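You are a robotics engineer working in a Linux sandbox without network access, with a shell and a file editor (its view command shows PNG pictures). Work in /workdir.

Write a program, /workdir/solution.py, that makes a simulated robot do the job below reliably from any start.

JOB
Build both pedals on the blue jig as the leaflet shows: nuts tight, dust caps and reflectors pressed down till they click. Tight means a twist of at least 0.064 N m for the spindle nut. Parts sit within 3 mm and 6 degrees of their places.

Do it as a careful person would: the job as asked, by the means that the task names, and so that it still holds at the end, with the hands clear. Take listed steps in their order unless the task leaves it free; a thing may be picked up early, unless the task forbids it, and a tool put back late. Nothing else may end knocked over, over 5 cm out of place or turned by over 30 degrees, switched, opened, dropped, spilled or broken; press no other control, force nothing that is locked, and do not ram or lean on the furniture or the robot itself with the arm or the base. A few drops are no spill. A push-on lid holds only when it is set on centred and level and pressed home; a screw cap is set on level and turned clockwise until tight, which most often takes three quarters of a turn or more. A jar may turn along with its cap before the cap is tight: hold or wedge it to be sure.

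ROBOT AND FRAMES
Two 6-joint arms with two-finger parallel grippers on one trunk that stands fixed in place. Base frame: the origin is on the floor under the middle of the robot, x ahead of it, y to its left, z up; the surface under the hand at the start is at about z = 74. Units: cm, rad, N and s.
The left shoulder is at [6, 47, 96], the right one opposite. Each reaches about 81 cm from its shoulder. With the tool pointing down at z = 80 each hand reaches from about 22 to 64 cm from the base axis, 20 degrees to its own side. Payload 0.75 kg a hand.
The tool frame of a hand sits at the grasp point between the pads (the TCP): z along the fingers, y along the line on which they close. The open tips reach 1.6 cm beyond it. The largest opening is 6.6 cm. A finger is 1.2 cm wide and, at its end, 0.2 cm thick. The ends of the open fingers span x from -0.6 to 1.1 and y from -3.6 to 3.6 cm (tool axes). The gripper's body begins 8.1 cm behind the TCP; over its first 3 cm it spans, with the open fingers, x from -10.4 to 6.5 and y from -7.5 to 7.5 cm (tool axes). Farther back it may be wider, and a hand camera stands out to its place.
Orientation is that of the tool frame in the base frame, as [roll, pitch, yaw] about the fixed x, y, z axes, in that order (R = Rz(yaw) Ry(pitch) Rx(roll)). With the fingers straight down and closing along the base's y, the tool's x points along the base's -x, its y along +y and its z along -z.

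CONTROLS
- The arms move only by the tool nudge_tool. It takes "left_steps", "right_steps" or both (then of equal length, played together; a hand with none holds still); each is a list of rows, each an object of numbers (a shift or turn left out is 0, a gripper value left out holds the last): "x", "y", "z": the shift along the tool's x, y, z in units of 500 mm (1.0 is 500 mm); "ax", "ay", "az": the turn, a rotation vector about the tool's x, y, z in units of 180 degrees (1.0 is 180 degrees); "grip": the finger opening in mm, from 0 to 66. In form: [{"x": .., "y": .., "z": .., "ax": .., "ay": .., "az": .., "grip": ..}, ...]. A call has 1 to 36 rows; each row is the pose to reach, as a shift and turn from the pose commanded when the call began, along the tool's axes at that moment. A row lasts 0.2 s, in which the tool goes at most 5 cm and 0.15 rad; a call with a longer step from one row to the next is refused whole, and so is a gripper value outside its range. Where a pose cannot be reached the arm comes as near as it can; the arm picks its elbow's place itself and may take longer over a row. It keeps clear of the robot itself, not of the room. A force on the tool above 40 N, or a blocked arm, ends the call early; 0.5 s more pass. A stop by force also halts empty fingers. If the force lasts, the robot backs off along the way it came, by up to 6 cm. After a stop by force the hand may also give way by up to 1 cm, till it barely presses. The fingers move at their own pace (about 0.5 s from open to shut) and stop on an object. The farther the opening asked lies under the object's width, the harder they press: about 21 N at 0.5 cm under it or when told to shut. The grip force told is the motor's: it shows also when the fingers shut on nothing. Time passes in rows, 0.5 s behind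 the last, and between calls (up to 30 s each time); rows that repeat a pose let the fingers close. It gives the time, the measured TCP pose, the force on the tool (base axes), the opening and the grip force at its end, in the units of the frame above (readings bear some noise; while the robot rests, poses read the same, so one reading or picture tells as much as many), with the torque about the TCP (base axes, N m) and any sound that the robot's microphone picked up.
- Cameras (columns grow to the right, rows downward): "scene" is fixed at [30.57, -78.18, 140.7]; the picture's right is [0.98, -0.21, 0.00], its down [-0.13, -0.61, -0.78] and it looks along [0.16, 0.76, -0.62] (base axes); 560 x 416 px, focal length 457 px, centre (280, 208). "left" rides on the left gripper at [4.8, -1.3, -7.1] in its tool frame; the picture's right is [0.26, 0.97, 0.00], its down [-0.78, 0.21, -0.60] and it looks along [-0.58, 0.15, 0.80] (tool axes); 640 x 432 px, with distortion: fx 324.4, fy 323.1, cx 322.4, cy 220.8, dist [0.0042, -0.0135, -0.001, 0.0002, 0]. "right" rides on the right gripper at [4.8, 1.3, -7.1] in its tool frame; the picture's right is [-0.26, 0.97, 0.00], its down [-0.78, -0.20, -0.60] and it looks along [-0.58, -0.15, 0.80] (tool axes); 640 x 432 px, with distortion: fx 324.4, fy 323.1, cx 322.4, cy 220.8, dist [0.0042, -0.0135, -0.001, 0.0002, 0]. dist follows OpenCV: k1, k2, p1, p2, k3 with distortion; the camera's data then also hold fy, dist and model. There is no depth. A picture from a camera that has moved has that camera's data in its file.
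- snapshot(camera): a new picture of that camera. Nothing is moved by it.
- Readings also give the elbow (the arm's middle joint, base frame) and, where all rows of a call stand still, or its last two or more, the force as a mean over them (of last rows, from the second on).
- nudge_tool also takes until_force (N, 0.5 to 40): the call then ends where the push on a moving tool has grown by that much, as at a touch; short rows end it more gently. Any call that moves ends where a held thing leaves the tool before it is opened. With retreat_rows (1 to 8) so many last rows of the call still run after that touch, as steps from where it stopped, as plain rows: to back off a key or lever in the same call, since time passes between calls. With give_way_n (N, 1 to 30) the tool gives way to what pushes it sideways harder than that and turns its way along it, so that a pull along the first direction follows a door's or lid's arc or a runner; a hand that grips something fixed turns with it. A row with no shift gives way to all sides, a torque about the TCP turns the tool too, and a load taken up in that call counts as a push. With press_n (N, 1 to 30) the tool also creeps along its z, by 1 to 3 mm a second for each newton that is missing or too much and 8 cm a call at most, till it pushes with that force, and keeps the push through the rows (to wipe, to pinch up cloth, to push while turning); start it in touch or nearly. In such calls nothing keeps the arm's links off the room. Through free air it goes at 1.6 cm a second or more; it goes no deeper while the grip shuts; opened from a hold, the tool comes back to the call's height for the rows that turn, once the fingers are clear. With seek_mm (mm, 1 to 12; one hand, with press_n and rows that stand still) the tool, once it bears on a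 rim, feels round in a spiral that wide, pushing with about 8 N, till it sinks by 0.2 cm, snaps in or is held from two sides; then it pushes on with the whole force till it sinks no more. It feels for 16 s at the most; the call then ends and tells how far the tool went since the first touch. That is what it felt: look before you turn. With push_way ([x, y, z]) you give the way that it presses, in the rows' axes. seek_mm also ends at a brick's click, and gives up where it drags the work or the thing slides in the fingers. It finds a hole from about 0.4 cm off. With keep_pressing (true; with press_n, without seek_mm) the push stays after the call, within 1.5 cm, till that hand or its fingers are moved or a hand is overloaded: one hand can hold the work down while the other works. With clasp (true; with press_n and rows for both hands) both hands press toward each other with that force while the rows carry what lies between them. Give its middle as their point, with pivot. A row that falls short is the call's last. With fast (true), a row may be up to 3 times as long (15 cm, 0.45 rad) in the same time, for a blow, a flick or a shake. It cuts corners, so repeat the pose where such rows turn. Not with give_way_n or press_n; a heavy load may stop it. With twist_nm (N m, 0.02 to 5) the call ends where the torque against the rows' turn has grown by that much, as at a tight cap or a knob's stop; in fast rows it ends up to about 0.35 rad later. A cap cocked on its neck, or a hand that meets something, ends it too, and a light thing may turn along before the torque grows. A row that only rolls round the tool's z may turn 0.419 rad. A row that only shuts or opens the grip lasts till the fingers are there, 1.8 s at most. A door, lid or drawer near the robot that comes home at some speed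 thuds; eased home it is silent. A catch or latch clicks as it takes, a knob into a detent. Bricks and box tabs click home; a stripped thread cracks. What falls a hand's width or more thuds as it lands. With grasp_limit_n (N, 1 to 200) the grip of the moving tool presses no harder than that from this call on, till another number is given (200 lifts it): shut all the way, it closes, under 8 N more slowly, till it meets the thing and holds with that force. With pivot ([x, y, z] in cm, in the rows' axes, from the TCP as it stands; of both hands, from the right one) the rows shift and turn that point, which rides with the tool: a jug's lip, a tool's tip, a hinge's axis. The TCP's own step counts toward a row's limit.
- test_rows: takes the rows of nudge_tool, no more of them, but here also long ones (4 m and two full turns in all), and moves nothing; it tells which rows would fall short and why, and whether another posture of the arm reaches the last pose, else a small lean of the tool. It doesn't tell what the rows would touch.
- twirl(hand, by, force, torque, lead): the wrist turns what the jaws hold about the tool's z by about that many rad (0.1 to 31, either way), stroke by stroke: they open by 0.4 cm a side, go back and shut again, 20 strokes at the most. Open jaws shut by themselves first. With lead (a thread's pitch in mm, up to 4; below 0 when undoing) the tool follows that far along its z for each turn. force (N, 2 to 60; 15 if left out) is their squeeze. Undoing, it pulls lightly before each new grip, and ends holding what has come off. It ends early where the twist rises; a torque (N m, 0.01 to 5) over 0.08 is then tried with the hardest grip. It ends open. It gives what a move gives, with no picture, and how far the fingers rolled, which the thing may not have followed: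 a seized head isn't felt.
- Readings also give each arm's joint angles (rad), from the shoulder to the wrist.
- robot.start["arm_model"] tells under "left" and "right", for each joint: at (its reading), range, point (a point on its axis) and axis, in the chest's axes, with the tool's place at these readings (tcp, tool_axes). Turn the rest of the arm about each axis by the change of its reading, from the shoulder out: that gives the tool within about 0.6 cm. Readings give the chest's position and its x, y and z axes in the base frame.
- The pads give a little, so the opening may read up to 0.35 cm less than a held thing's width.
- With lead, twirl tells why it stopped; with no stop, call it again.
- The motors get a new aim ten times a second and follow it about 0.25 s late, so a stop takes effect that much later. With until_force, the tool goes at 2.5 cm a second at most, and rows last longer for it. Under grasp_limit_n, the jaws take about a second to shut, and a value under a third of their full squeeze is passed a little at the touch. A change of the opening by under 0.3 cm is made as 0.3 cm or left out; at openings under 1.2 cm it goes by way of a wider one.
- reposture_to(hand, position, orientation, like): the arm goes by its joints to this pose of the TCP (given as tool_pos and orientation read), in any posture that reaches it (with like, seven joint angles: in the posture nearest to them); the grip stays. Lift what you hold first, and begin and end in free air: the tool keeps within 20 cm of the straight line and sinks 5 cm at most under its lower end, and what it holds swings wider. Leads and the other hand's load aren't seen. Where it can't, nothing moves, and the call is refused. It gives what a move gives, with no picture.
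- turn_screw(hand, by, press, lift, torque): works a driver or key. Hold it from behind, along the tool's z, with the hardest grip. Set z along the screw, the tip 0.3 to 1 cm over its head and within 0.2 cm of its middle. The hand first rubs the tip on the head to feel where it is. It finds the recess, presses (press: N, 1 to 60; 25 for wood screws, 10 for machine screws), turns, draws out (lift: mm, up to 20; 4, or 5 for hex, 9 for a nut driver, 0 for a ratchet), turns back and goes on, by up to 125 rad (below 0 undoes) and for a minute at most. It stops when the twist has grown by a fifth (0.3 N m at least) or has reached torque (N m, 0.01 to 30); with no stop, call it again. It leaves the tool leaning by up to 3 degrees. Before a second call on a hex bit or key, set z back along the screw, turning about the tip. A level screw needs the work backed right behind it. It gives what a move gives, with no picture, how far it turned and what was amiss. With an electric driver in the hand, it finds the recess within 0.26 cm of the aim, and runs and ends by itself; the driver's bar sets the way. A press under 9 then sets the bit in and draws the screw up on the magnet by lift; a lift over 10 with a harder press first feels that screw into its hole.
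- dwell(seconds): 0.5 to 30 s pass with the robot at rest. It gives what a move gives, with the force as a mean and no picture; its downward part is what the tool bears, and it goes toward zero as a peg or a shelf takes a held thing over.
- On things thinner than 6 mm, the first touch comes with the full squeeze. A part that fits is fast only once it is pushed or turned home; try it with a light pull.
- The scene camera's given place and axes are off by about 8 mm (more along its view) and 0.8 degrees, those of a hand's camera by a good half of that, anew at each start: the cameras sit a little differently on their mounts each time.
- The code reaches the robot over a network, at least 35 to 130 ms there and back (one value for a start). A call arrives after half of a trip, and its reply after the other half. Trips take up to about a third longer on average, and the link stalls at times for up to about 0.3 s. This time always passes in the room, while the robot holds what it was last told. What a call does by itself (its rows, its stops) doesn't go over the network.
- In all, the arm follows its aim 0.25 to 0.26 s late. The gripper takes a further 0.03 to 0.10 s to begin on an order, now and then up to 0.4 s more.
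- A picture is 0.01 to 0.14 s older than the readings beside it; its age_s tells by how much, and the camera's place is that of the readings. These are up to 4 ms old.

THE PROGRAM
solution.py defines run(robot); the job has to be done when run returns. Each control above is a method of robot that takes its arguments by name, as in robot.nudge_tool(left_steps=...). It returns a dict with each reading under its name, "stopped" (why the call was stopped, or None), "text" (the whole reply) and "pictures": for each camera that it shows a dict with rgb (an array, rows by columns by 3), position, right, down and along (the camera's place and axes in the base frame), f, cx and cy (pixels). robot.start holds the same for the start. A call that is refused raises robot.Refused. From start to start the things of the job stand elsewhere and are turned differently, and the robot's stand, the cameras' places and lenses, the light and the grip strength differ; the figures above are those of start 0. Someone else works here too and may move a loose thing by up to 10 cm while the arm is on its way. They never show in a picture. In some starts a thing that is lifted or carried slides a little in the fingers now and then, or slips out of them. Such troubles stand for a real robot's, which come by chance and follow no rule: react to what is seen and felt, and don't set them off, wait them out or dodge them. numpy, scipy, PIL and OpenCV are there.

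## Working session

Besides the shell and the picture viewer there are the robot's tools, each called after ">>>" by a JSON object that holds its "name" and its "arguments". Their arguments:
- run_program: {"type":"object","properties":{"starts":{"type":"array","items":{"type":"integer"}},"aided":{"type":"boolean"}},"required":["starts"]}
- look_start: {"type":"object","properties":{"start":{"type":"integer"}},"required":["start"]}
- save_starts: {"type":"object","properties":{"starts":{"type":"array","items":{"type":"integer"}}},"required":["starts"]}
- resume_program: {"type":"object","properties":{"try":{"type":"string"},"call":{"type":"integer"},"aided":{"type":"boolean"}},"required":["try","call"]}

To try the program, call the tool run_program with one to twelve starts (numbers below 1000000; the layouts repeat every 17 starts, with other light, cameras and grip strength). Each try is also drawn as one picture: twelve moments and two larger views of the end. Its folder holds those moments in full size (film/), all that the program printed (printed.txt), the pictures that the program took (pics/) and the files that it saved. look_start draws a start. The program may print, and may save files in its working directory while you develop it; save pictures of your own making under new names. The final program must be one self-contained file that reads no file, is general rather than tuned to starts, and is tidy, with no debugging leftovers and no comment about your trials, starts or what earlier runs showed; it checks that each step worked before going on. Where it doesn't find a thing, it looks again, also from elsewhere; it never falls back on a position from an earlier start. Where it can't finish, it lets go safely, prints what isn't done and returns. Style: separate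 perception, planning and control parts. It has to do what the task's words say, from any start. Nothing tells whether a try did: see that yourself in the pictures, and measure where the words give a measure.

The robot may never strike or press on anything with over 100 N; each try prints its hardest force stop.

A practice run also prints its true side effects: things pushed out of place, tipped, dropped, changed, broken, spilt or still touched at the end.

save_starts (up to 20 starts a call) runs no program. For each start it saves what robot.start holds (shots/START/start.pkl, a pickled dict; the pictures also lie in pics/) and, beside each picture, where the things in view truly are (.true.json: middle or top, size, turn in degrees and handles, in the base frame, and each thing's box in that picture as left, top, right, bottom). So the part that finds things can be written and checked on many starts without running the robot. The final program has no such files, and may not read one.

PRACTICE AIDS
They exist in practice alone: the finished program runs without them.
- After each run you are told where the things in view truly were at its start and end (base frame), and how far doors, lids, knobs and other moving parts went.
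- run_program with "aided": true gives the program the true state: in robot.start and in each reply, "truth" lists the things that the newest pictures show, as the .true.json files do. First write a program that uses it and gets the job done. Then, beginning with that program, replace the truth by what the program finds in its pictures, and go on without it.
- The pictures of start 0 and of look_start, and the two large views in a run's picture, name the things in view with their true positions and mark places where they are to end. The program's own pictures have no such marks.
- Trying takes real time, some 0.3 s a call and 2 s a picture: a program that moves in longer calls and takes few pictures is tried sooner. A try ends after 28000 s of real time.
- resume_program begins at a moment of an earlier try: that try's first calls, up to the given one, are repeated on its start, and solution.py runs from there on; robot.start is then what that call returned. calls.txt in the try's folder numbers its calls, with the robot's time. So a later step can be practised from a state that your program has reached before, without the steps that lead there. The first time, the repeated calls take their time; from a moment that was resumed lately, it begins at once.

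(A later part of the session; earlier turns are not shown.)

```bash
cd /workdir; cat src/p2_things.py; for s in 122 123 124 125 126 127 128 129 130 131; do echo == $s; awk '/== BUILD the (left|right) pedal.s spindle/{p=1} /== BUILD the (left|right) pedal.s seal/{p=0} p' runs/044_start$s/log.txt | grep -E "feel|plan 0.[0-8]|MISHAP" | cut -c1-150 | head -14; done
```

```text
TABLE = 74.0
TRAY_HEIGHT = 1.4
JIG_TOP = 3.1
SOCKET_Y = 6.8
SOCKET_FLOOR = 1.2
PEG_HEIGHT = 0.9
SPINDLE_LENGTH = 12.6
FRAME_TOP = 8.31
CHANNEL_X = 4.3
REFLECTOR_LENGTH = 6.2
NUT_HOME = 11.67
NUT_PITCH = 0.125
CAP_HEIGHT = 2.0
FINGER_TIP = 1.6

# Where the left tray holds its parts, from the middle of its row of rings; the right one mirrors it.
TRAY_PLACES = {'spindle': (15.2, -8.7, 0), 'seal': (0, -8.7, PEG_HEIGHT), 'inner bearing': (0, -2.9, PEG_HEIGHT),
               'outer bearing': (0, 2.9, PEG_HEIGHT), 'washer': (0, 8.7, PEG_HEIGHT), 'nut': (7.2, -8.7, PEG_HEIGHT),
               'reflector 1': (7.2, 3.1, 0), 'reflector 2': (7.2, 8.9, 0)}


def tray_shape(side):
    solids = [box((-3.47, 19.42), (-12.34 * side, 12.56 * side), (-TRAY_HEIGHT, 0), 'wood'),
              cylinder(1.7, (0, 0.37), 'white', (15.26, 4.32 * side)),
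              cylinder(0.5, (0, 2.4), 'white', (15.26, 4.32 * side), 8)]
    for name, (x, y, z) in TRAY_PLACES.items():
        y *= side
        if z:
            solids.append(cylinder(0.6, (0, z - 0.01), 'steel', (x, y), 8))
        else:
            half_x, half_y, top = (1.3, 1.4, 1.5) if name == 'spindle' else (1.1, 0.7, 1.4)
            solids.append(box((x - half_x, x + half_x), (y - half_y, y + half_y), (0, top), 'wood'))
    return Shape(solids, outlined=2)


def jig_shape():
    """The plate, the block, its sockets and screws, and last the place of its lettering."""
    solids = [box(3.59, 10.81, (0, 0.5), 'plate'), box(1.83, 9.2, (0.5, JIG_TOP), 'jig')]
    for end in (-1, 1):
        solids.append(box(0.77, (end * SOCKET_Y - 0.89, end * SOCKET_Y + 0.89), (1, JIG_TOP + 0.003), 'socket'))
        solids += [cylinder(0.44, (0.1, 0.56), 'screw', (x, end * 10.01), 12) for x in (-2.81, 2.81)]
    return Shape(solids + [box(0.8, 3.6, (1, JIG_TOP + 0.003), 'jig')], outlined=len(solids))


def leaflet_shape():
    """The leaning card, from the middle of its foot."""
    corners = [(x + back, y, z) for x, z in ((0, 0), (15, 26)) for y in (-21.2, 21.2) for back in (0, 0.4)]
    return Shape([(np.array(corners, float), 'white')])


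def body_shape():
    """The pedal body, with its barrel along z and its channels at the ends of x.
    The barrel is a little short, so that the bearing in its bore shows."""
    solids = [cylinder(1.28, (0, 1.55), 'green'), cylinder((1.28, 0.91), (1.55, 2.6), 'green'),
              cylinder(0.91, (2.6, 6.4), 'green'), cylinder((0.91, 1.03), (6.4, 7.25), 'green'),
              cylinder(1.03, (7.25, 8.7), 'green'), cylinder(0.87, (8.3, 8.703), 'bore')]
    for end in (-1, 1):
        for x, y, z in (((1.03, 4), 0.99, (7.48, FRAME_TOP)), ((1.03, 4), 0.99, (0.69, 1.47)),
                        ((0.9, 3.5), 0.28, (4.11, 4.87)), ((3.45, 4), 0.99, (1.47, 7.48)),
                        ((4, 4.75), 0.75, (1.45, 2)), ((4, 4.75), (0.75, 0.99), (1.45, FRAME_TOP)),
                        ((4, 4.75), (-0.75, -0.99), (1.45, FRAME_TOP)), ((4.6, 4.75), (0.56, 0.75), (2, FRAME_TOP)),
                        ((4.6, 4.75), (-0.56, -0.75), (2, FRAME_TOP))):
            solids.append(box(end * np.array(x), y, z, 'green'))
    return Shape(solids)


def finger_shape(side):
    """One finger in the tool's axes, with the gap shut; its wedge gives edges and its root only hides."""
    wedge = [(x, y, FINGER_TIP) for x in (-0.17, 0.82) for y in (0, 0.18)]
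    wedge += [(-1.79, 0.44, -3), (-1.79, 2.18, -3), (1.32, 0.44, -3), (1.74, 2.18, -3)]
    root = [(-1.6, 0.42, -2.4), (1.6, 0.42, -2.4), (-1.6, 2.0, -2.4), (1.7, 2.1, -2.4), (2.6, 0.5, -3.2),
            (2.7, 2.9, -3.2), (0, 3.4, -4), (2.7, 0.8, -8), (2.7, 3.6, -8), (-3.4, 0.8, -8), (-3.4, 3.6, -8)]
    return Shape([(np.array(points) * [1, side, 1], 'finger') for points in (wedge, root)], outlined=1)


SHAPES = {
    'spindle': Shape([cylinder(0.69, (0, 1.2), 'shiny'), cylinder(0.85, (1.2, 2.05), 'nut', sides=6),
                      cylinder(1.05, (2.05, 2.35), 'shiny'), cylinder(0.59, (2.35, 3.3), 'shiny'),
                      cylinder((0.59, 0.36), (3.3, 10), 'shiny'), cylinder(0.36, (10, 11.4), 'shiny'),
                      cylinder(0.36, (11.4, SPINDLE_LENGTH), 'steel')]),
    'seal': ring_shape(0.3, 0.6, (1.08, 'black')),
    'inner bearing': ring_shape(0.5, 0.6, (1.07, 'steel'), (0.93, 'blue'), (0.73, 'steel')),
    'outer bearing': ring_shape(0.5, 0.39, (0.81, 'steel'), (0.67, 'red'), (0.52, 'steel')),
    'washer': ring_shape(0.2, 0.4, (0.8, 'brass')),
    'nut': ring_shape(0.6, 0.43, (0.74, 'nut'), sides=6),
    'cap': Shape([cylinder(1.29, (0, 1.62), 'black'), cylinder((1.29, 1.09), (1.62, CAP_HEIGHT), 'black'),
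                  cylinder(1.03, (-0.003, 1.8), 'hollow')], outlined=2, bore='blind'),
    'reflector': Shape([box(0.21, 0.64, (0, 5.6), 'orange'), box(0.22, 0.66, (5.6, REFLECTOR_LENGTH), 'black')]),
    'body': body_shape()}

# The least turn about z, in degrees, after which a part looks the same; the others are round.
PERIODS = {'spindle': 60, 'nut': 60, 'reflector': 180, 'body': 180}

# How a part rests steadily on a level top, and how else it may land there.
UPRIGHT, INVERTED, LYING, LYING_TURNED = np.eye(3), ry(math.pi), ry(90 * DEG), ry(90 * DEG) @ rz(90 * DEG)
RESTS = {kind: [UPRIGHT] for kind in SHAPES} | {'spindle': [ry(93.7 * DEG)], 'reflector': [LYING], 'cap': [UPRIGHT, INVERTED, LYING]}
LANDINGS = {kind: [LYING] for kind in SHAPES} | {'spindle': [UPRIGHT], 'reflector': [LYING_TURNED], 'cap': [],
                                                 'body': [ry(1 * DEG) @ LYING_TURNED, LYING, INVERTED]}


def resting(shape, axes, spot):
    """The pose in which a shape with some axes has its middle over a spot and touches the spot's level."""
    middle = axes @ shape.middle
    return pose(spot - [middle[0], middle[1], (shape.points @ axes[2]).min()], axes)


def flipped(shape, place):
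    """The pose of a shape that is turned end for end about its middle."""
    axes = place[:3, :3]
    pivot = EZ if abs(axes[2, 2]) < 0.1 else axes[:, np.argmax(np.abs(axes[2, :2]))]
    return pose(apply(place, shape.middle), turn(math.pi * pivot) @ axes) @ pose(-shape.middle)

== 122
#48 plan 0.5 left final pt [0.  0.  4.2] skew 0 way 0 az -40 lean 36 at [67.2 23.6 83.3] -> az -59 lean 35 at [54.1  3.7 80.6]
#54  feel [-1.13 -3.05] h 2.59 up 0.00 F [0.3 0.  0.3]
#57  feel [ 0.36 -0.35] h 0.65 up 0.00 F [-3.   1.5  4.6]
#62  feel [-0.67  0.85] h -0.07 up 0.00 F [-2.3  2.5  1.2]
#66 plan 0.6 right final pt [0.  0.  4.2] skew 0 way 0 az 74 lean 35 at [ 59.3 -19.6  80.2] -> az 71 lean 35 at [ 54.4 -10.1  80.5]
#69 plan 0.6 right final pt [0.  0.  4.2] skew 0 way 0 az 74 lean 35 at [ 59.3 -19.6  80.2] -> az 71 lean 35 at [ 54.4 -10.1  80.5]
#81 plan 0.3 right final pt [0.  0.  4.2] skew 0 way 0 az 73 lean 35 at [ 59.4 -19.4  83. ] -> az 71 lean 35 at [ 54.4 -10.   80.5]
#87 MISHAP the spindle has left the fingers
#95 plan 0.8 right final pt [0.  0.  4.2] skew 0 way 0 az 65 lean -39 at [ 47.6 -15.4  76.9] -> az 11 lean 35 at [ 54.3 -10.1  80.5]
#97 MISHAP the spindle is no longer there
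#116 plan 0.6 right final pt [0.  0.  4.2] skew 0 way 0 az 71 lean -37 at [ 47.3 -15.1  78.1] -> az 22 lean 38 at [ 54.4 -10.2  80.6]
#122  feel [-0.5  -1.16] h 2.13 up 0.00 F [-0.4  0.   1. ]
#125  feel [0.82 1.4 ] h 0.88 up 0.00 F [-4.4 -3.9  9.6]
#128  feel [1.06 1.07] h 0.84 up 0.00 F [-2.5 -2.2  5.9]
== 123
#27 plan 0.6 left final pt [0.  0.  4.2] skew 0 way 0 az -84 lean 35 at [57.8 22.8 80.2] -> az -70 lean 35 at [54.2  7.9 80.5]
#30 plan 0.6 left final pt [0.  0.  4.2] skew 0 way 0 az -75 lean 35 at [57.8 22.8 80.2] -> az -60 lean 35 at [54.1  7.9 80.5]
#48 plan 0.4 left final pt [0.  0.  4.2] skew 0 way 0 az -76 lean 36 at [57.9 22.7 82.9] -> az -60 lean 36 at [54.2  7.9 80.5]
#54  feel [ 0.6  -3.41] h 2.74 up 0.00 F [ 0.  -0.3  1.4]
#57  feel [ 2.46 -2.43] h 2.00 up 0.00 F [-0.1 -0.2  5.2]
#66  feel [-1.36  1.84] h 0.11 up 0.00 F [-1.2  0.1  0.5]
#86 plan 0.5 right final pt [0.  0.  4.2] skew 0 way 0 az 11 lean 35 at [ 64.3 -19.   83.2] -> az 22 lean 34 at [54.2 -5.8 80.6]
#92  feel [-1.59  4.79] h 2.54 up 0.00 F [1.  0.8 0.9]
#97  feel [-0.15 -0.07] h 0.11 up 0.00 F [ 1.  -0.3  1.1]
== 124
#44 plan 0.4 left final pt [0.  0.  4.2] skew 0 way 0 az -10 lean 37 at [66.1 20.8 83.4] -> az -8 lean 36 at [54.5  7.8 80.6]
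#50  feel [ 2.33 -2.33] h 2.48 up 0.00 F [ 0.5 -0.4  0.6]
#55  feel [-0.53 -0.01] h 0.15 up 0.00 F [-0.2 -0.1  1.4]
#59 plan 0.8 right final pt [0.  0.  4.2] skew 0 way 0 az 4 lean 35 at [ 50.4 -15.9  80.2] -> az 10 lean 35 at [54.4 -5.8 80.5]
#62 plan 0.8 right final pt [0.  0.  4.2] skew 0 way 0 az 4 lean 35 at [ 50.4 -15.9  80.2] -> az 10 lean 35 at [54.4 -5.9 80.5]
#78 plan 0.4 right final pt [0.  0.  4.2] skew 0 way 0 az 5 lean 35 at [ 50.3 -15.7  83.1] -> az 10 lean 34 at [54.4 -5.9 80.4]
#84  feel [0.15 2.8 ] h 2.41 up 0.00 F [-0.1 -0.2  1. ]
#89  feel [-0.82  0.24] h 0.10 up 0.00 F [-0.1 -0.6  0.5]
== 125
#92 plan 0.5 left final pt [0.  0.  4.2] skew 0 way 0 az -87 lean 35 at [49.8 19.7 80.2] -> az -80 lean 35 at [53.6  7.6 80.4]
#95 plan 0.6 left final pt [0.  0.  4.2] skew 0 way 0 az -87 lean 35 at [49.8 19.7 80.2] -> az -80 lean 35 at [53.5  7.6 80.5]
#111 plan 0.4 left final pt [0.  0.  4.2] skew 0 way 0 az -88 lean 36 at [49.9 19.6 83.3] -> az -82 lean 34 at [53.6  7.6 80.5]
#117  feel [-0.37 -1.89] h 2.51 up 0.00 F [-2.8  2.   1.2]
#123  feel [ 0.64 -0.02] h 0.66 up 0.00 F [-1.9  1.4  4. ]
#126  feel [ 0.76 -1.06] h 1.11 up 0.00 F [-3.6  2.8  6.9]
#132  feel [0.18 0.89] h 0.17 up 0.00 F [-2.3  0.4  2.2]
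#157 plan 0.6 right final pt [0.  0.  4.2] skew 0 way 0 az 17 lean 35 at [ 51.5 -17.7  82.7] -> az 1 lean 34 at [53.5 -6.1 80.5]
#163  feel [-1.12 -0.77] h 2.09 up 0.00 F [-0.3  1.2  0.3]
#166  feel [-0.79 -0.03] h 0.10 up 0.00 F [0.2 0.3 2. ]
== 126
#73 plan 0.4 left final pt [0.  0.  4.2] skew 0 way 0 az -18 lean 35 at [63.8 16.5 83.2] -> az -12 lean 34 at [54.   7.5 80.9]
#79  feel [-0.45 -3.26] h 2.47 up 0.00 F [0.  0.  1.9]
#86  feel [ 0.51 -0.62] h 0.24 up 0.00 F [-4.3  1.1  5.5]
#106 plan 0.6 right final pt [0.  0.  4.2] skew 0 way 0 az 10 lean 42 at [ 65.9 -14.6  83.4] -> az 12 lean 41 at [53.9 -6.1 80.5]
#112  feel [0.05 3.52] h 2.74 up 0.00 F [-0.9 -1.1  1. ]
#120  feel [-0.59 -0.48] h 0.02 up 0.00 F [-1.1 -2.3  1.6]
== 127
#50  feel [-1.33 -3.33] h 2.75 up 0.00 F [ 0.6 -1.   1. ]
#54  feel [ 0.83 -1.99] h 1.06 up 0.00 F [-5.4  4.8  8.6]
#60  feel [-0.59  1.04] h 0.03 up 0.00 F [-0.7  1.6  2.2]
#64 plan 0.4 right final pt [0.  0.  4.2] skew 0 way 0 az 83 lean 35 at [ 54.7 -26.7  80.2] -> az 90 lean 35 at [ 53.4 -15.8  80.5]
#67 plan 0.4 right final pt [0.  0.  4.2] skew 0 way 0 az 84 lean 35 at [ 54.7 -26.7  80.2] -> az 90 lean 35 at [ 53.4 -15.8  80.5]
#83 plan 0.3 right final pt [0.  0.  4.2] skew 0 way 0 az 84 lean 37 at [ 55.  -26.3  83.1] -> az 92 lean 35 at [ 53.3 -15.6  80.6]
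#89  feel [1.2  4.88] h 2.59 up 0.00 F [-2.2 -0.9  0.5]
#91  feel [0.76 4.53] h 1.95 up 0.00 F [-1.  -0.8  4.3]
#96  feel [-0.62 -0.91] h 0.10 up 0.00 F [-2.2 -0.3  2.3]
== 128
#27 plan 0.8 left final pt [0.  0.  4.2] skew 0 way 0 az -59 lean 35 at [62.2 20.  80.2] -> az -70 lean 35 at [53.7  8.1 80.5]
#30 plan 0.8 left final pt [0.  0.  4.2] skew 0 way 0 az -59 lean 35 at [62.2 20.  80.2] -> az -70 lean 35 at [53.7  8.1 80.5]
#45 plan 0.4 left final pt [0.  0.  4.2] skew 0 way 0 az -59 lean 35 at [62.4 19.8 83.1] -> az -70 lean 35 at [53.7  8.1 80.5]
#51  feel [ 0.74 -1.32] h 2.54 up 0.00 F [-3.1  1.5  1.7]
#55  feel [-0.57  0.76] h 0.14 up 0.00 F [-1.3  1.9  1.4]
#59 plan 0.8 right final pt [0.  0.  4.2] skew 0 way 0 az 66 lean 35 at [ 61.6 -20.9  80.2] -> az 70 lean 35 at [53.8 -5.6 80.5]
#62 plan 0.8 right final pt [0.  0.  4.2] skew 0 way 0 az 65 lean 35 at [ 61.6 -20.9  80.2] -> az 70 lean 35 at [53.8 -5.6 80.5]
#77 plan 0.4 right final pt [0.  0.  4.2] skew 0 way 0 az 66 lean 36 at [ 61.8 -20.7  83.2] -> az 70 lean 34 at [53.8 -5.6 80.5]
#83  feel [0.88 0.89] h 2.48 up 0.00 F [1.  0.6 1.2]
#89  feel [-0.25 -0.46] h 0.14 up 0.00 F [-0.7 -1.1  0.6]
== 129
#92  feel [-1.77 -1.98] h 2.28 up 0.00 F [-2.2  5.3  0. ]
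#96  feel [-0.55 -0.68] h 0.08 up 0.00 F [-3.2  3.1  0.9]
#100 plan 0.8 right final pt [0.  0.  4.2] skew 0 way 0 az 3 lean 35 at [ 63.  -25.7  80.2] -> az -10 lean 35 at [ 54.3 -10.7  80.5]
#103 plan 0.8 right final pt [0.  0.  4.2] skew 0 way 0 az 2 lean 35 at [ 63.  -25.7  80.2] -> az -10 lean 35 at [ 54.3 -10.7  80.5]
#116 plan 0.3 right final pt [0.  0.  4.2] skew 0 way 0 az 3 lean 34 at [ 63.  -25.5  82.9] -> az -9 lean 33 at [ 54.2 -10.7  80.4]
#122  feel [-0.43  3.92] h 2.58 up 0.00 F [1.  0.9 0.8]
#124  feel [-0.51  3.38] h 1.92 up 0.00 F [-4.5 -3.   4.3]
#130  feel [-0.63 -0.05] h 0.02 up 0.00 F [1.2 1.1 0.7]
== 130
#42 plan 0.3 left final pt [0.  0.  4.2] skew 0 way 0 az 3 lean 35 at [67.7 23.2 83.1] -> az -3 lean 33 at [53.9 12.7 80.5]
#48  feel [-0.35 -1.96] h 2.35 up 0.00 F [-0.1 -0.7  1.7]
#51  feel [0.   0.13] h 0.18 up 0.00 F [ 0.2 -0.9  1.2]
#72 plan 0.7 right final pt [0.  0.  4.2] skew 0 way 0 az 55 lean 36 at [ 60.2 -14.8  83.1] -> az 60 lean 34 at [53.8 -1.1 80.6]
#78  feel [-0.9   3.31] h 2.75 up 0.00 F [0.9 1.4 1.6]
#86  feel [-0.3   0.16] h 0.12 up 0.00 F [ 0.1 -1.   0.7]
== 131
#78 plan 0.4 left final pt [0.  0.  4.2] skew 0 way 0 az -14 lean 36 at [66.4 21.9 83.1] -> az -9 lean 34 at [53.9  7.7 80.5]
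#84  feel [ 1.81 -0.31] h 2.61 up 0.00 F [ 1.9 -0.8  1. ]
#92  feel [-0.92  0.4 ] h 0.06 up 0.00 F [-0.3  0.   1.3]
#96 plan 0.8 right final pt [0.  0.  4.2] skew 0 way 0 az 57 lean 35 at [ 60.7 -20.9  80.2] -> az 70 lean 35 at [53.9 -5.9 80.5]
#99 plan 0.8 right final pt [0.  0.  4.2] skew 0 way 0 az 57 lean 35 at [ 60.7 -20.9  80.2] -> az 70 lean 35 at [53.9 -5.9 80.5]
#117 plan 0.4 right final pt [0.  0.  4.2] skew 0 way 0 az 58 lean 36 at [ 61.1 -20.6  83.4] -> az 67 lean 36 at [53.8 -5.8 80.7]
#123  feel [0.12 1.82] h 2.47 up 0.00 F [-0.9 -1.4  1.2]
#128  feel [0.06 0.16] h 0.09 up 0.00 F [1.4 1.4 1.9]
```

```bash
cd /workdir; cat dev/vs.py; grep -n "twist" tmp/src_044/p9_skills.py | head -20; python dev/vs.py 045_start113 2 1 112 115 127 167; cat runs/045_start113/printed.txt | tail -30 | cut -c1-400
```

```text
"""vs.py RUN cols scale [S/][r]N[:x,y,w,h] ...   (S/ switches to another start; 'r' = no overlay; N snaps to the nearest earlier picture)"""
import sys, cv2, numpy as np, glob, os
if os.path.exists('/workdir/tmp/a.png'): os.remove('/workdir/tmp/a.png')
run = sorted(glob.glob(f'/workdir/runs/{sys.argv[1]}' + ('' if 'start' in sys.argv[1] else '*')))[-1]; cols, sc = int(sys.argv[2]), float(sys.argv[3]); ims = []; crop = None
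for a in sys.argv[4:]:
    if '/' in a: s, a = a.split('/'); run = run.split('_start')[0] + '_start' + s
    n, *c = a.split(':'); crop = list(map(int, c[0].split(','))) if c and c[0] else None if c else crop
    k = max(int(os.path.basename(f)[:-4]) for f in glob.glob(run + '/v/*.npy') if int(os.path.basename(f)[:-4]) <= int(n.lstrip('r')))
    im = cv2.imread(f"{run}/v/{k}.jpg"); im = ((im / 255.) ** .72 * 255).astype(np.uint8); x, y, w, h = crop or (0, 0, 640, 432)
    im = cv2.resize(im[y:y + h, x:x + w], None, fx=sc, fy=sc, interpolation=cv2.INTER_CUBIC if sc > 1 else cv2.INTER_AREA)
    if n[0] != 'r':
        for p in np.load(f'{run}/v/{k}.npy'): cv2.circle(im, tuple((((p - [x, y] + .5) * sc - .5) * 16).clip(-9e4, 9e4).astype(int).tolist()), 10 if sc > 1 else 6, (0, 255, 255), -1, cv2.LINE_AA, 4)
    cv2.putText(im, str(k), (3, 13), 0, .45, (0, 0, 255), 1, 16); ims.append(im)
h, w = max(i.shape[0] for i in ims), max(i.shape[1] for i in ims)
W = np.zeros((h * ((len(ims) + cols - 1) // cols), w * cols, 3), np.uint8)
for j, im in enumerate(ims): W[j // cols * h:j // cols * h + im.shape[0], j % cols * w:j % cols * w + im.shape[1]] = im
cv2.imwrite('/workdir/tmp/a.png', W)
206:            upright, held = place.pose(height, yaw + twist), self.load.grasp.point
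211:        hold, lead, twist, stalls = None, np.zeros(3), 0.0, 0
233:                twist = (-1) ** stalls * (stalls // 2) * 5 * DEG
301:    def _twist(self, idle):
302:        """How much harder than in idle strokes the fingers twist; a high reading is repeated, as one alone is noisy."""
316:            twist = self._twist(idle)
317:            resists = twist > TIGHT / 2
318:            if twist < TIGHT and turned >= STROKE + 12 * DEG * resists:
324:            if twist >= TIGHT and turned > 0:
330:        """Runs the nut down in strokes until the fingers twist it hard enough; idle gathers the twist of free strokes.
Not done: the left pedal's spindle, the right pedal's spindle, the left pedal's seal, the 
```

View /workdir/tmp/a.png

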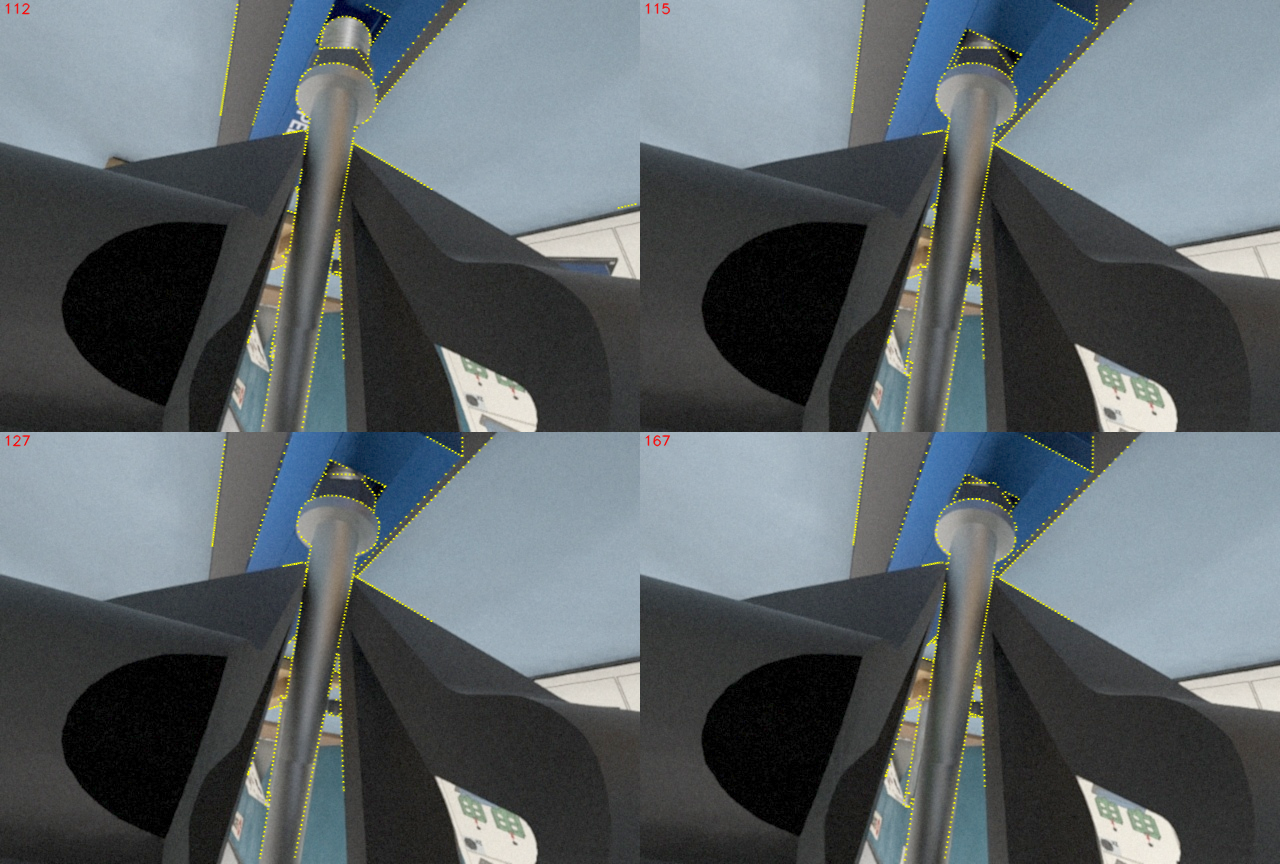

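```bash
cd /workdir; python dev/vs.py 045_start113 4 3 r106:270,0,140,130 r112 r115 r167 106 112 115 167 114/r94 r98 r100 r103 94 98 100 103; sed -n '/#94 /,/#200 /p' runs/045_start114/log.txt | cut -c1-170 | head -40
```

```text
#94   track spindle 0.71/335 (array([ 3.69, -0.14,  2.88]), array([  74.49, -111.34,  -38.17]))
#94   look left jig 0.77/79
#94 plan 1.7 left final pt [0.  0.  4.2] skew 0 way 0 az -37 lean -19 at [60.1  4.3 79. ] -> az 10 lean 51 at [53.9  7.7 80.3]
#94 INSERT left
#96   track spindle 0.75/338 (array([ 3.7 , -0.14,  2.88]), array([  74.38, -111.28,  -38.23]))
#96   look left tray 0.97/333
#98   track spindle 0.77/332 (array([ 3.7 , -0.14,  2.88]), array([  74.34, -111.31,  -38.13]))
#98   look left jig 0.92/34 tray 0.96/285
#100   track spindle 0.78/332 (array([ 3.7 , -0.13,  2.88]), array([  74.17, -111.28,  -38.09]))
#100   look left jig 0.94/45 tray 0.97/258
#100  feel [ 1.45 -1.87] h 2.68 up 0.00 F [ 0.7 -1.3  1.4]
#102  sunk to 1.91 F [ 0.4 -1.3  5.6]
#103   track spindle 0.76/338 (array([ 3.72, -0.12,  2.85]), array([  74.11, -110.62,  -38.19]))
#103   look left jig 0.92/98 tray 0.95/253
#103  feel [ 2.57 -2.95] h 1.92 up 0.00 F [ 0.4 -1.3  5.6]
#105  sunk to 1.89 F [ 1.2 -2.1  4.1]
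#106   track spindle 0.73/341 (array([ 3.74, -0.11,  2.83]), array([  73.99, -110.19,  -38.25]))
#106   look left jig 0.93/82 tray 0.97/247
#106  feel [0.89 0.56] h 1.92 up 0.00 F [ 1.2 -2.1  4.1]
#109  sunk to 1.04 F [-1.5  1.7  5.2]
#110   track spindle 0.67/326 (array([3.85, 0.02, 2.67]), array([  72.84, -106.42,  -38.3 ]))
#110   look left jig 0.85/160 tray 0.94/233
#110  feel [-0.5   0.67] h 1.07 up 0.00 F [-1.5  1.7  5.2]
#113  sunk to 1.01 F [-2.7  2.4  6.5]
#114   track spindle 0.67/321 (array([3.84, 0.03, 2.7 ]), array([  73.1 , -106.68,  -38.05]))
#114   look left jig 0.83/170 tray 0.95/231
#114  feel [-0.11 -0.11] h 1.05 up 0.00 F [-2.7  2.4  6.5]
#118  sunk to 0.74 F [-1.  -0.7  3.8]
#119   track spindle 0.71/310 (array([ 3.74, -0.02,  2.83]), array([  73.45, -109.42,  -36.95]))
#119   look left jig 0.84/199 tray 0.92/176
#119  feel [-1.23 -0.57] h 0.71 up 0.00 F [-1.  -0.7  3.8]
#142  sunk to 0.70 F [-0.8 -0.7  4. ]
#143   track spindle 0.77/312 (array([ 3.69, -0.07,  2.85]), array([  74.4 , -110.9 ,  -36.94]))
#143   look left jig 0.87/202 tray 0.93/169
#143  feel [-2.23 -1.24] h 0.76 up 0.00 F [-0.8 -0.7  4. ]
#166  sunk to 1.02 F [-2.5  2.8  5.5]
#167   track spindle 0.70/328 (array([3.9 , 0.04, 2.56]), array([  72.51, -104.62,  -38.94]))
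#167   look left jig 0.92/154 tray 0.95/188
#167  feel [1.32 1.16] h 1.07 up 0.00 F [-2.5  2.8  5.5]
#171  sunk to 0.71 F [-3.3  1.3  5.2]
```

View /workdir/tmp/a.png

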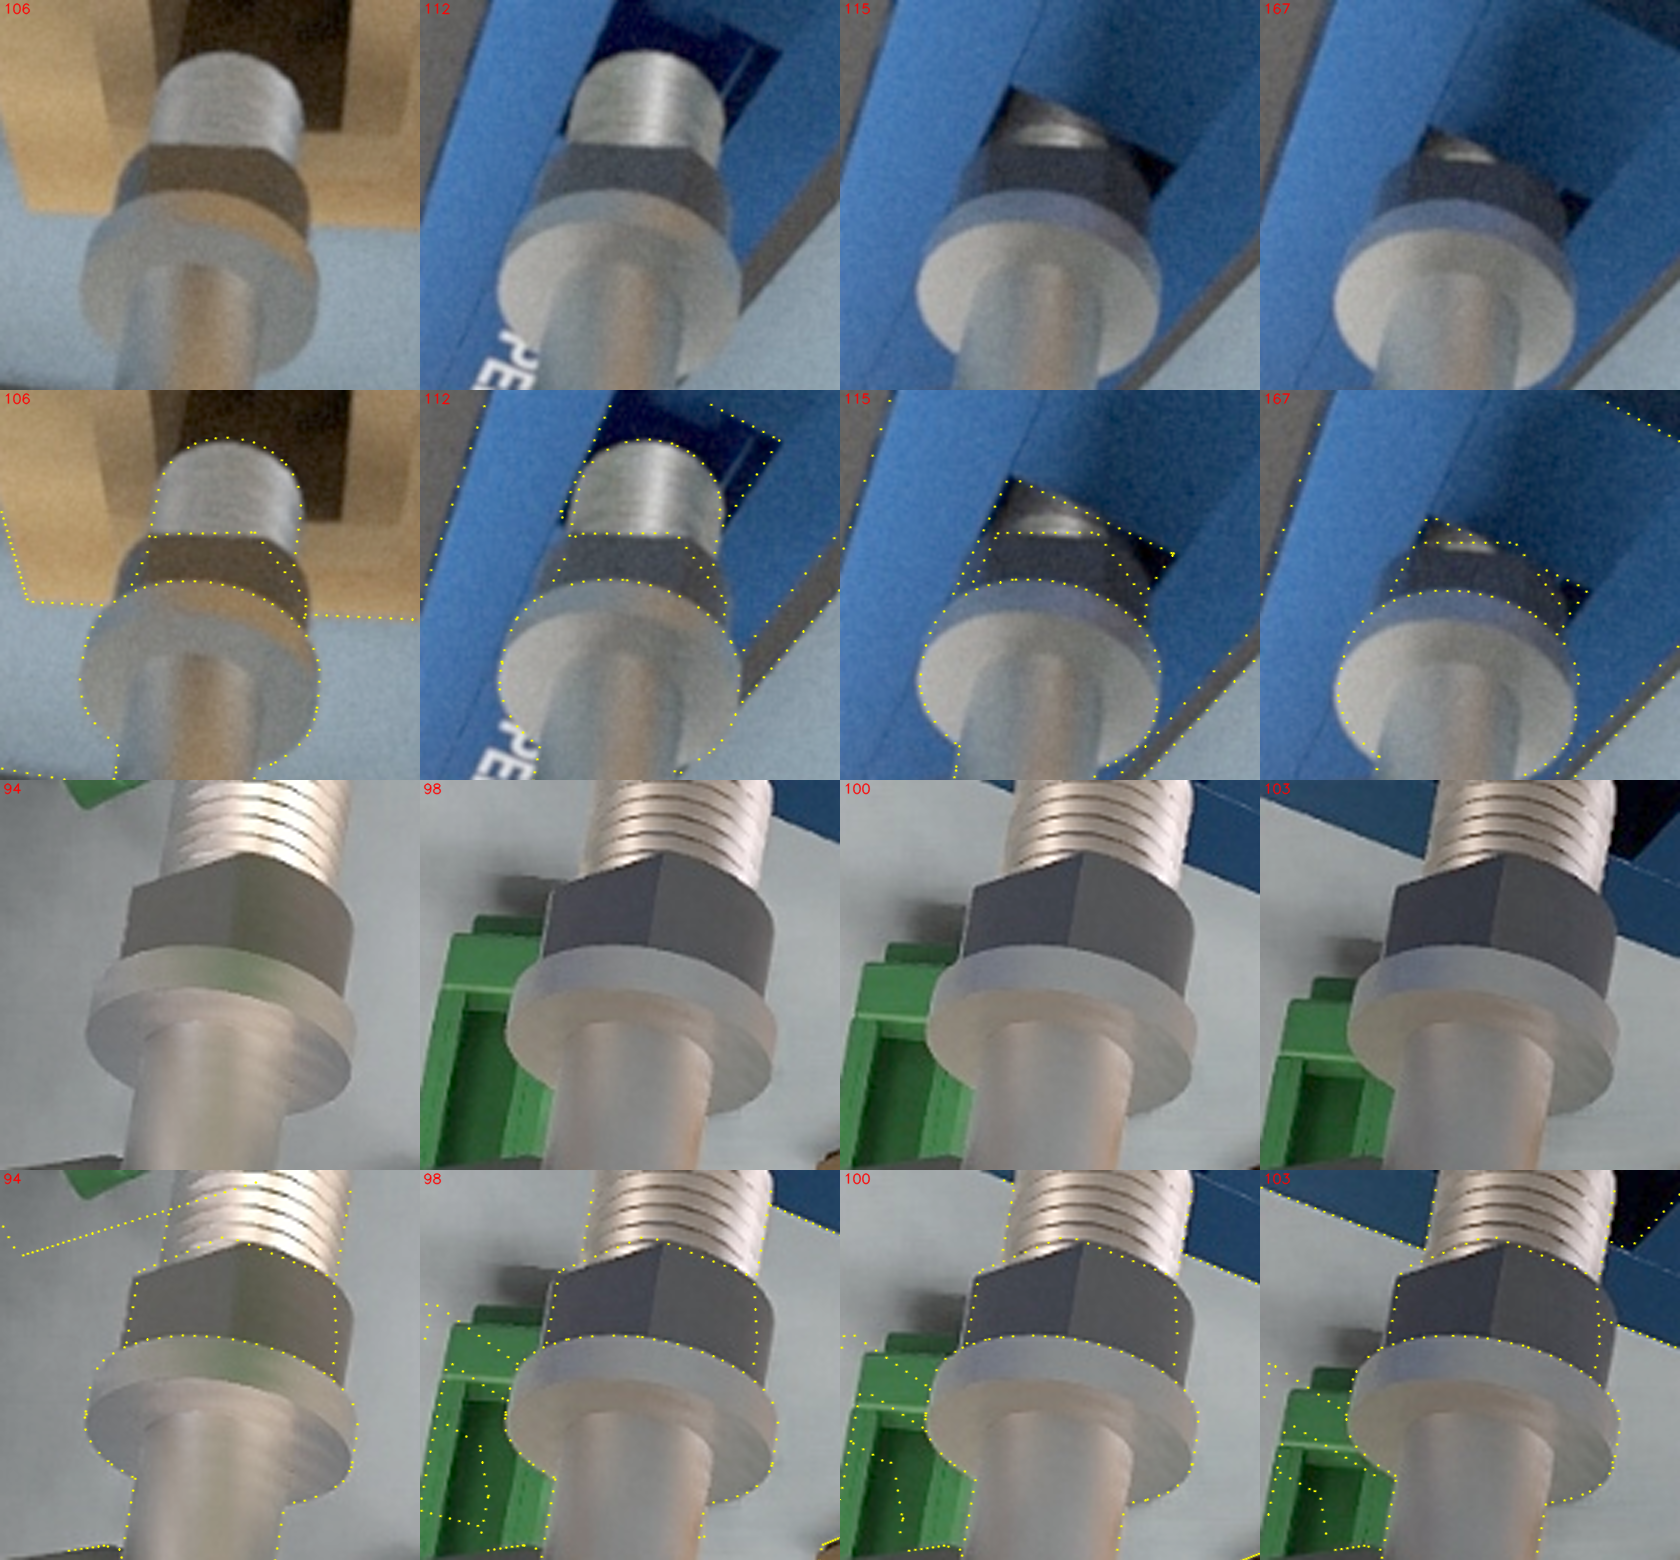

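```bash
cd /workdir; cat src/p1_shape.py; grep -n -A3 "'spindle'" tmp/src_044/p2_things.py | head -30; grep -n "PERIODS\|'spindle'" tmp/src_044/p7_plan.py | head
```

```text
# ======================================================================================
# Perception: solid models
# ======================================================================================

COLOURS = dict(
    table=(135, 148, 158), wood=(205, 160, 105), jig=(35, 85, 150), socket=(10, 30, 70),
    plate=(62, 56, 55), screw=(205, 198, 190), green=(40, 115, 55), bore=(18, 58, 28),
    orange=(215, 120, 25), black=(42, 40, 40), finger=(44, 40, 38), steel=(165, 158, 150),
    white=(212, 200, 182), blue=(55, 80, 150), red=(190, 55, 50), brass=(185, 140, 30),
    nut=(112, 107, 104), hollow=(4, 4, 4), shiny=(170, 165, 160))
COLOUR_ID = {name: k for k, name in enumerate(COLOURS)}
CREASED = [COLOUR_ID['green'], COLOUR_ID['jig'], COLOUR_ID['black']]
GLINTING = [COLOUR_ID['shiny'], COLOUR_ID['brass']]


def colour_features(rgb):
    """Log brightness and two log colour ratios: their steps hardly depend on the light."""
    mix = np.array([[0.2, 0.2, 0.2], [0.71, -0.71, 0], [0.41, 0.41, -0.82]], np.float32)
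    return np.log(np.asarray(rgb, np.float32) + 35) @ mix.T


NOMINAL = colour_features(list(COLOURS.values()))


def box(x, y, z, colour):
    """A solid from its three ranges; a single number stands for a range about zero."""
    ranges = [r if np.ndim(r) else (-r, r) for r in (x, y, z)]
    return np.array(list(itertools.product(*ranges)), float), colour


def cylinder(radius, z, colour, at=(0, 0), sides=24):
    """An upright cylinder, or with two radii a cone."""
    angles = (np.arange(sides) + 0.5) * 2 * math.pi / sides
    rims = [np.column_stack([at[0] + r * np.cos(angles), at[1] + r * np.sin(angles), np.full(sides, h)])
            for r, h in zip(np.broadcast_to(radius, 2), z)]
    return np.vstack(rims), colour


class Shape:
    """A rigid thing made of coloured convex solids. Only the first `outlined` of them give edges.
    With a bore, 'through' or 'blind', the last solid is a hole along z."""

    def __init__(self, solids, outlined=None, bore=None):
        self.bore = bore
        self.solids = [points for points, _ in solids]
        self.points = np.vstack([points for points, _ in solids])
        self.colours = np.array([COLOUR_ID[colour] for _, colour in solids])
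        self.centres = np.array([(p.min(0) + p.max(0)) / 2 for p, _ in solids])
        self.radii = np.array([np.linalg.norm(p - c, axis=1).max() for (p, _), c in zip(solids, self.centres)])
        self.planes, ends, sides, owners, first = [], [], [], [], 0
        for k, (points, _) in enumerate(solids):
            hull = ConvexHull(points)
            self.planes.append(np.unique(hull.equations.round(6), axis=0))
            for f, corner in np.ndindex(hull.neighbors.shape):
                g = hull.neighbors[f, corner]
                normals = hull.equations[[f, g], :3]
                if f < g and normals[0] @ normals[1] < 0.9999 and (outlined is None or k < outlined):
                    ends.append(first + np.delete(hull.simplices[f], corner))
                    sides.append(normals)
                    owners.append(k - bool(bore and k == len(solids) - 1))
            first += len(points)
        self.ends = np.array(ends, int).reshape(-1, 2)
        self.sides = np.array(sides).reshape(-1, 2, 3)
        self.owners = np.array(owners, int)
        self.sharp = np.sum(self.sides[:, 0] * self.sides[:, 1], axis=1) < 0.7
        self.middle = (self.points.min(0) + self.points.max(0)) / 2
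        self.radius = np.linalg.norm(self.points - self.middle, axis=1).max()

    def visible_edges(self, eye):
        """The outlines and sharp edges that face the eye."""
        facing = np.einsum('ijk,ik->ij', self.sides, eye - self.points[self.ends[:, 0]]) > 0
        return np.flatnonzero((facing[:, 0] != facing[:, 1]) | (self.sharp & facing.all(1)))

    def cast(self, eye, rays):
        """Distance, solid and face where each unit ray from the eye first hits."""
        depth, solid, face = np.full(len(rays), np.inf), np.zeros(len(rays), int), np.zeros(len(rays), int)
        offsets = self.centres - eye
        along = rays @ offsets.T
        near = (np.sum(offsets ** 2, axis=1) - along ** 2 < self.radii ** 2) & (along > -self.radii)
        for k in np.flatnonzero(near.any(0)):
            which, planes = np.flatnonzero(near[:, k]), self.planes[k]
            slope = rays[which] @ planes[:, :3].T
            slope[slope == 0] = 1e-12
            reach = -(planes[:, :3] @ eye + planes[:, 3]) / slope
            entries, exits = np.where(slope < 0, reach, -np.inf), np.where(slope > 0, reach, np.inf)
            entry = entries.max(1)
            hit = (entry < exits.min(1)) & (entry > 0) & (entry < depth[which])
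            if self.bore and k == len(self.planes) - 1:
                passing = hit & (np.abs(planes[exits.argmin(1), 2]) > 0.9)
                depth[which[passing & (self.bore == 'through')]] = np.inf
                hit &= ~passing
            depth[which[hit]], solid[which[hit]], face[which[hit]] = entry[hit], k, entries.argmax(1)[hit]
        return depth, solid, face

    def distance(self, points, limit=3.0):
        """How far each point lies outside the shape: a lower bound, good up to limit."""
        result = np.full(len(points), limit)
        near = np.linalg.norm(points[:, None] - self.centres, axis=2) < self.radii + limit
        for k in np.flatnonzero(near.any(0)):
            which, planes = near[:, k], self.planes[k]
            outside = (points[which] @ planes[:, :3].T + planes[:, 3]).max(1)
            result[which] = np.minimum(result[which], outside)
        return result

    def surface(self, spacing):
        """Points all over the solids, about a spacing apart, with all their corners."""
        steps = [np.linspace(0, 1, math.ceil(4 * radius / spacing) + 1) for radius in self.radii]
        points = np.vstack([np.array([(u, v, 1 - u - v) for u in step for v in step if u + v < 1.001]) @ solid[face]
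                            for solid, step in zip(self.solids, steps) for face in ConvexHull(solid).simplices])
        return np.vstack([self.points, points[np.unique(np.round(points / spacing), axis=0, return_index=True)[1]]])


def ring_shape(height, bore, *bands, sides=24):
    """A flat ring whose faces show (radius, colour) bands from the outside in."""
    solids = [cylinder(r, (-0.003 * k, height + 0.003 * k), c, sides=sides) for k, (r, c) in enumerate(bands)]
    return Shape(solids + [cylinder(bore, (-0.012, height + 0.012), 'shiny')], bore='through')


17:TRAY_PLACES = {'spindle': (15.2, -8.7, 0), 'seal': (0, -8.7, PEG_HEIGHT), 'inner bearing': (0, -2.9, PEG_HEIGHT),
18-               'outer bearing': (0, 2.9, PEG_HEIGHT), 'washer': (0, 8.7, PEG_HEIGHT), 'nut': (7.2, -8.7, PEG_HEIGHT),
19-               'reflector 1': (7.2, 3.1, 0), 'reflector 2': (7.2, 8.9, 0)}
20-
--
31:            half_x, half_y, top = (1.3, 1.4, 1.5) if name == 'spindle' else (1.1, 0.7, 1.4)
32-            solids.append(box((x - half_x, x + half_x), (y - half_y, y + half_y), (0, top), 'wood'))
33-    return Shape(solids, outlined=2)
34-
--
76:    'spindle': Shape([cylinder(0.69, (0, 1.2), 'shiny'), box(0.7, 0.8, (1.2, 2.05), 'nut'), cylinder(1.05, (2.05, 2.35), 'shiny'),
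77-                      cylinder(0.59, (2.35, 3.3), 'shiny'), cylinder((0.59, 0.36), (3.3, 10), 'shiny'),
78-                      cylinder(0.36, (10, 11.4), 'shiny'), cylinder(0.36, (11.4, SPINDLE_LENGTH), 'steel')]),
79-    'seal': ring_shape(0.3, 0.6, (1.08, 'black')),
--
90:PERIODS = {'spindle': 180, 'nut': 60, 'reflector': 180, 'body': 180}
91-
92-# How a part may rest on a level top: its axes, and the height of its origin.
93-RESTS = {kind: {'upright': (np.eye(3), 0.0)} for kind in SHAPES}
94:RESTS['spindle'] = {'lying': (ry(93.7 * DEG), 1.18)}
95-RESTS['nut']['lying'] = ry(90 * DEG), 0.64
96-RESTS['cap'].update(lying=(ry(90 * DEG), 1.29), inverted=(ry(180 * DEG), CAP_HEIGHT))
97-RESTS['reflector'] = {'lying': (ry(90 * DEG), 0.22), 'on edge': (ry(90 * DEG) @ rz(90 * DEG), 0.66)}
43:    'spindle': grasps((0, 0, 4.2), 1.12, 3.0, 1.15, (35, 42, 49, 55), range(0, 180, 10)),
64:    'spindle': Fit(1.9, 0.45, 0.05, 0.0, 0.3, 35, 4),
105:        doubt = spread(0.01, [0.1, 0.1, 0]) if self.kind == 'spindle' else spread([0.03, 0.03, 0.06], [0.4, 0.4, 3])
340:                for yaw in np.arange(0, 360 if abs(axes[2, 2]) < 0.5 else PERIODS.get(part.name, 1), 20) * DEG]
370:        spins = np.array([pose(axes=rz(yaw * DEG)) for yaw in range(0, 360, PERIODS.get(part.name, 10))])
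```

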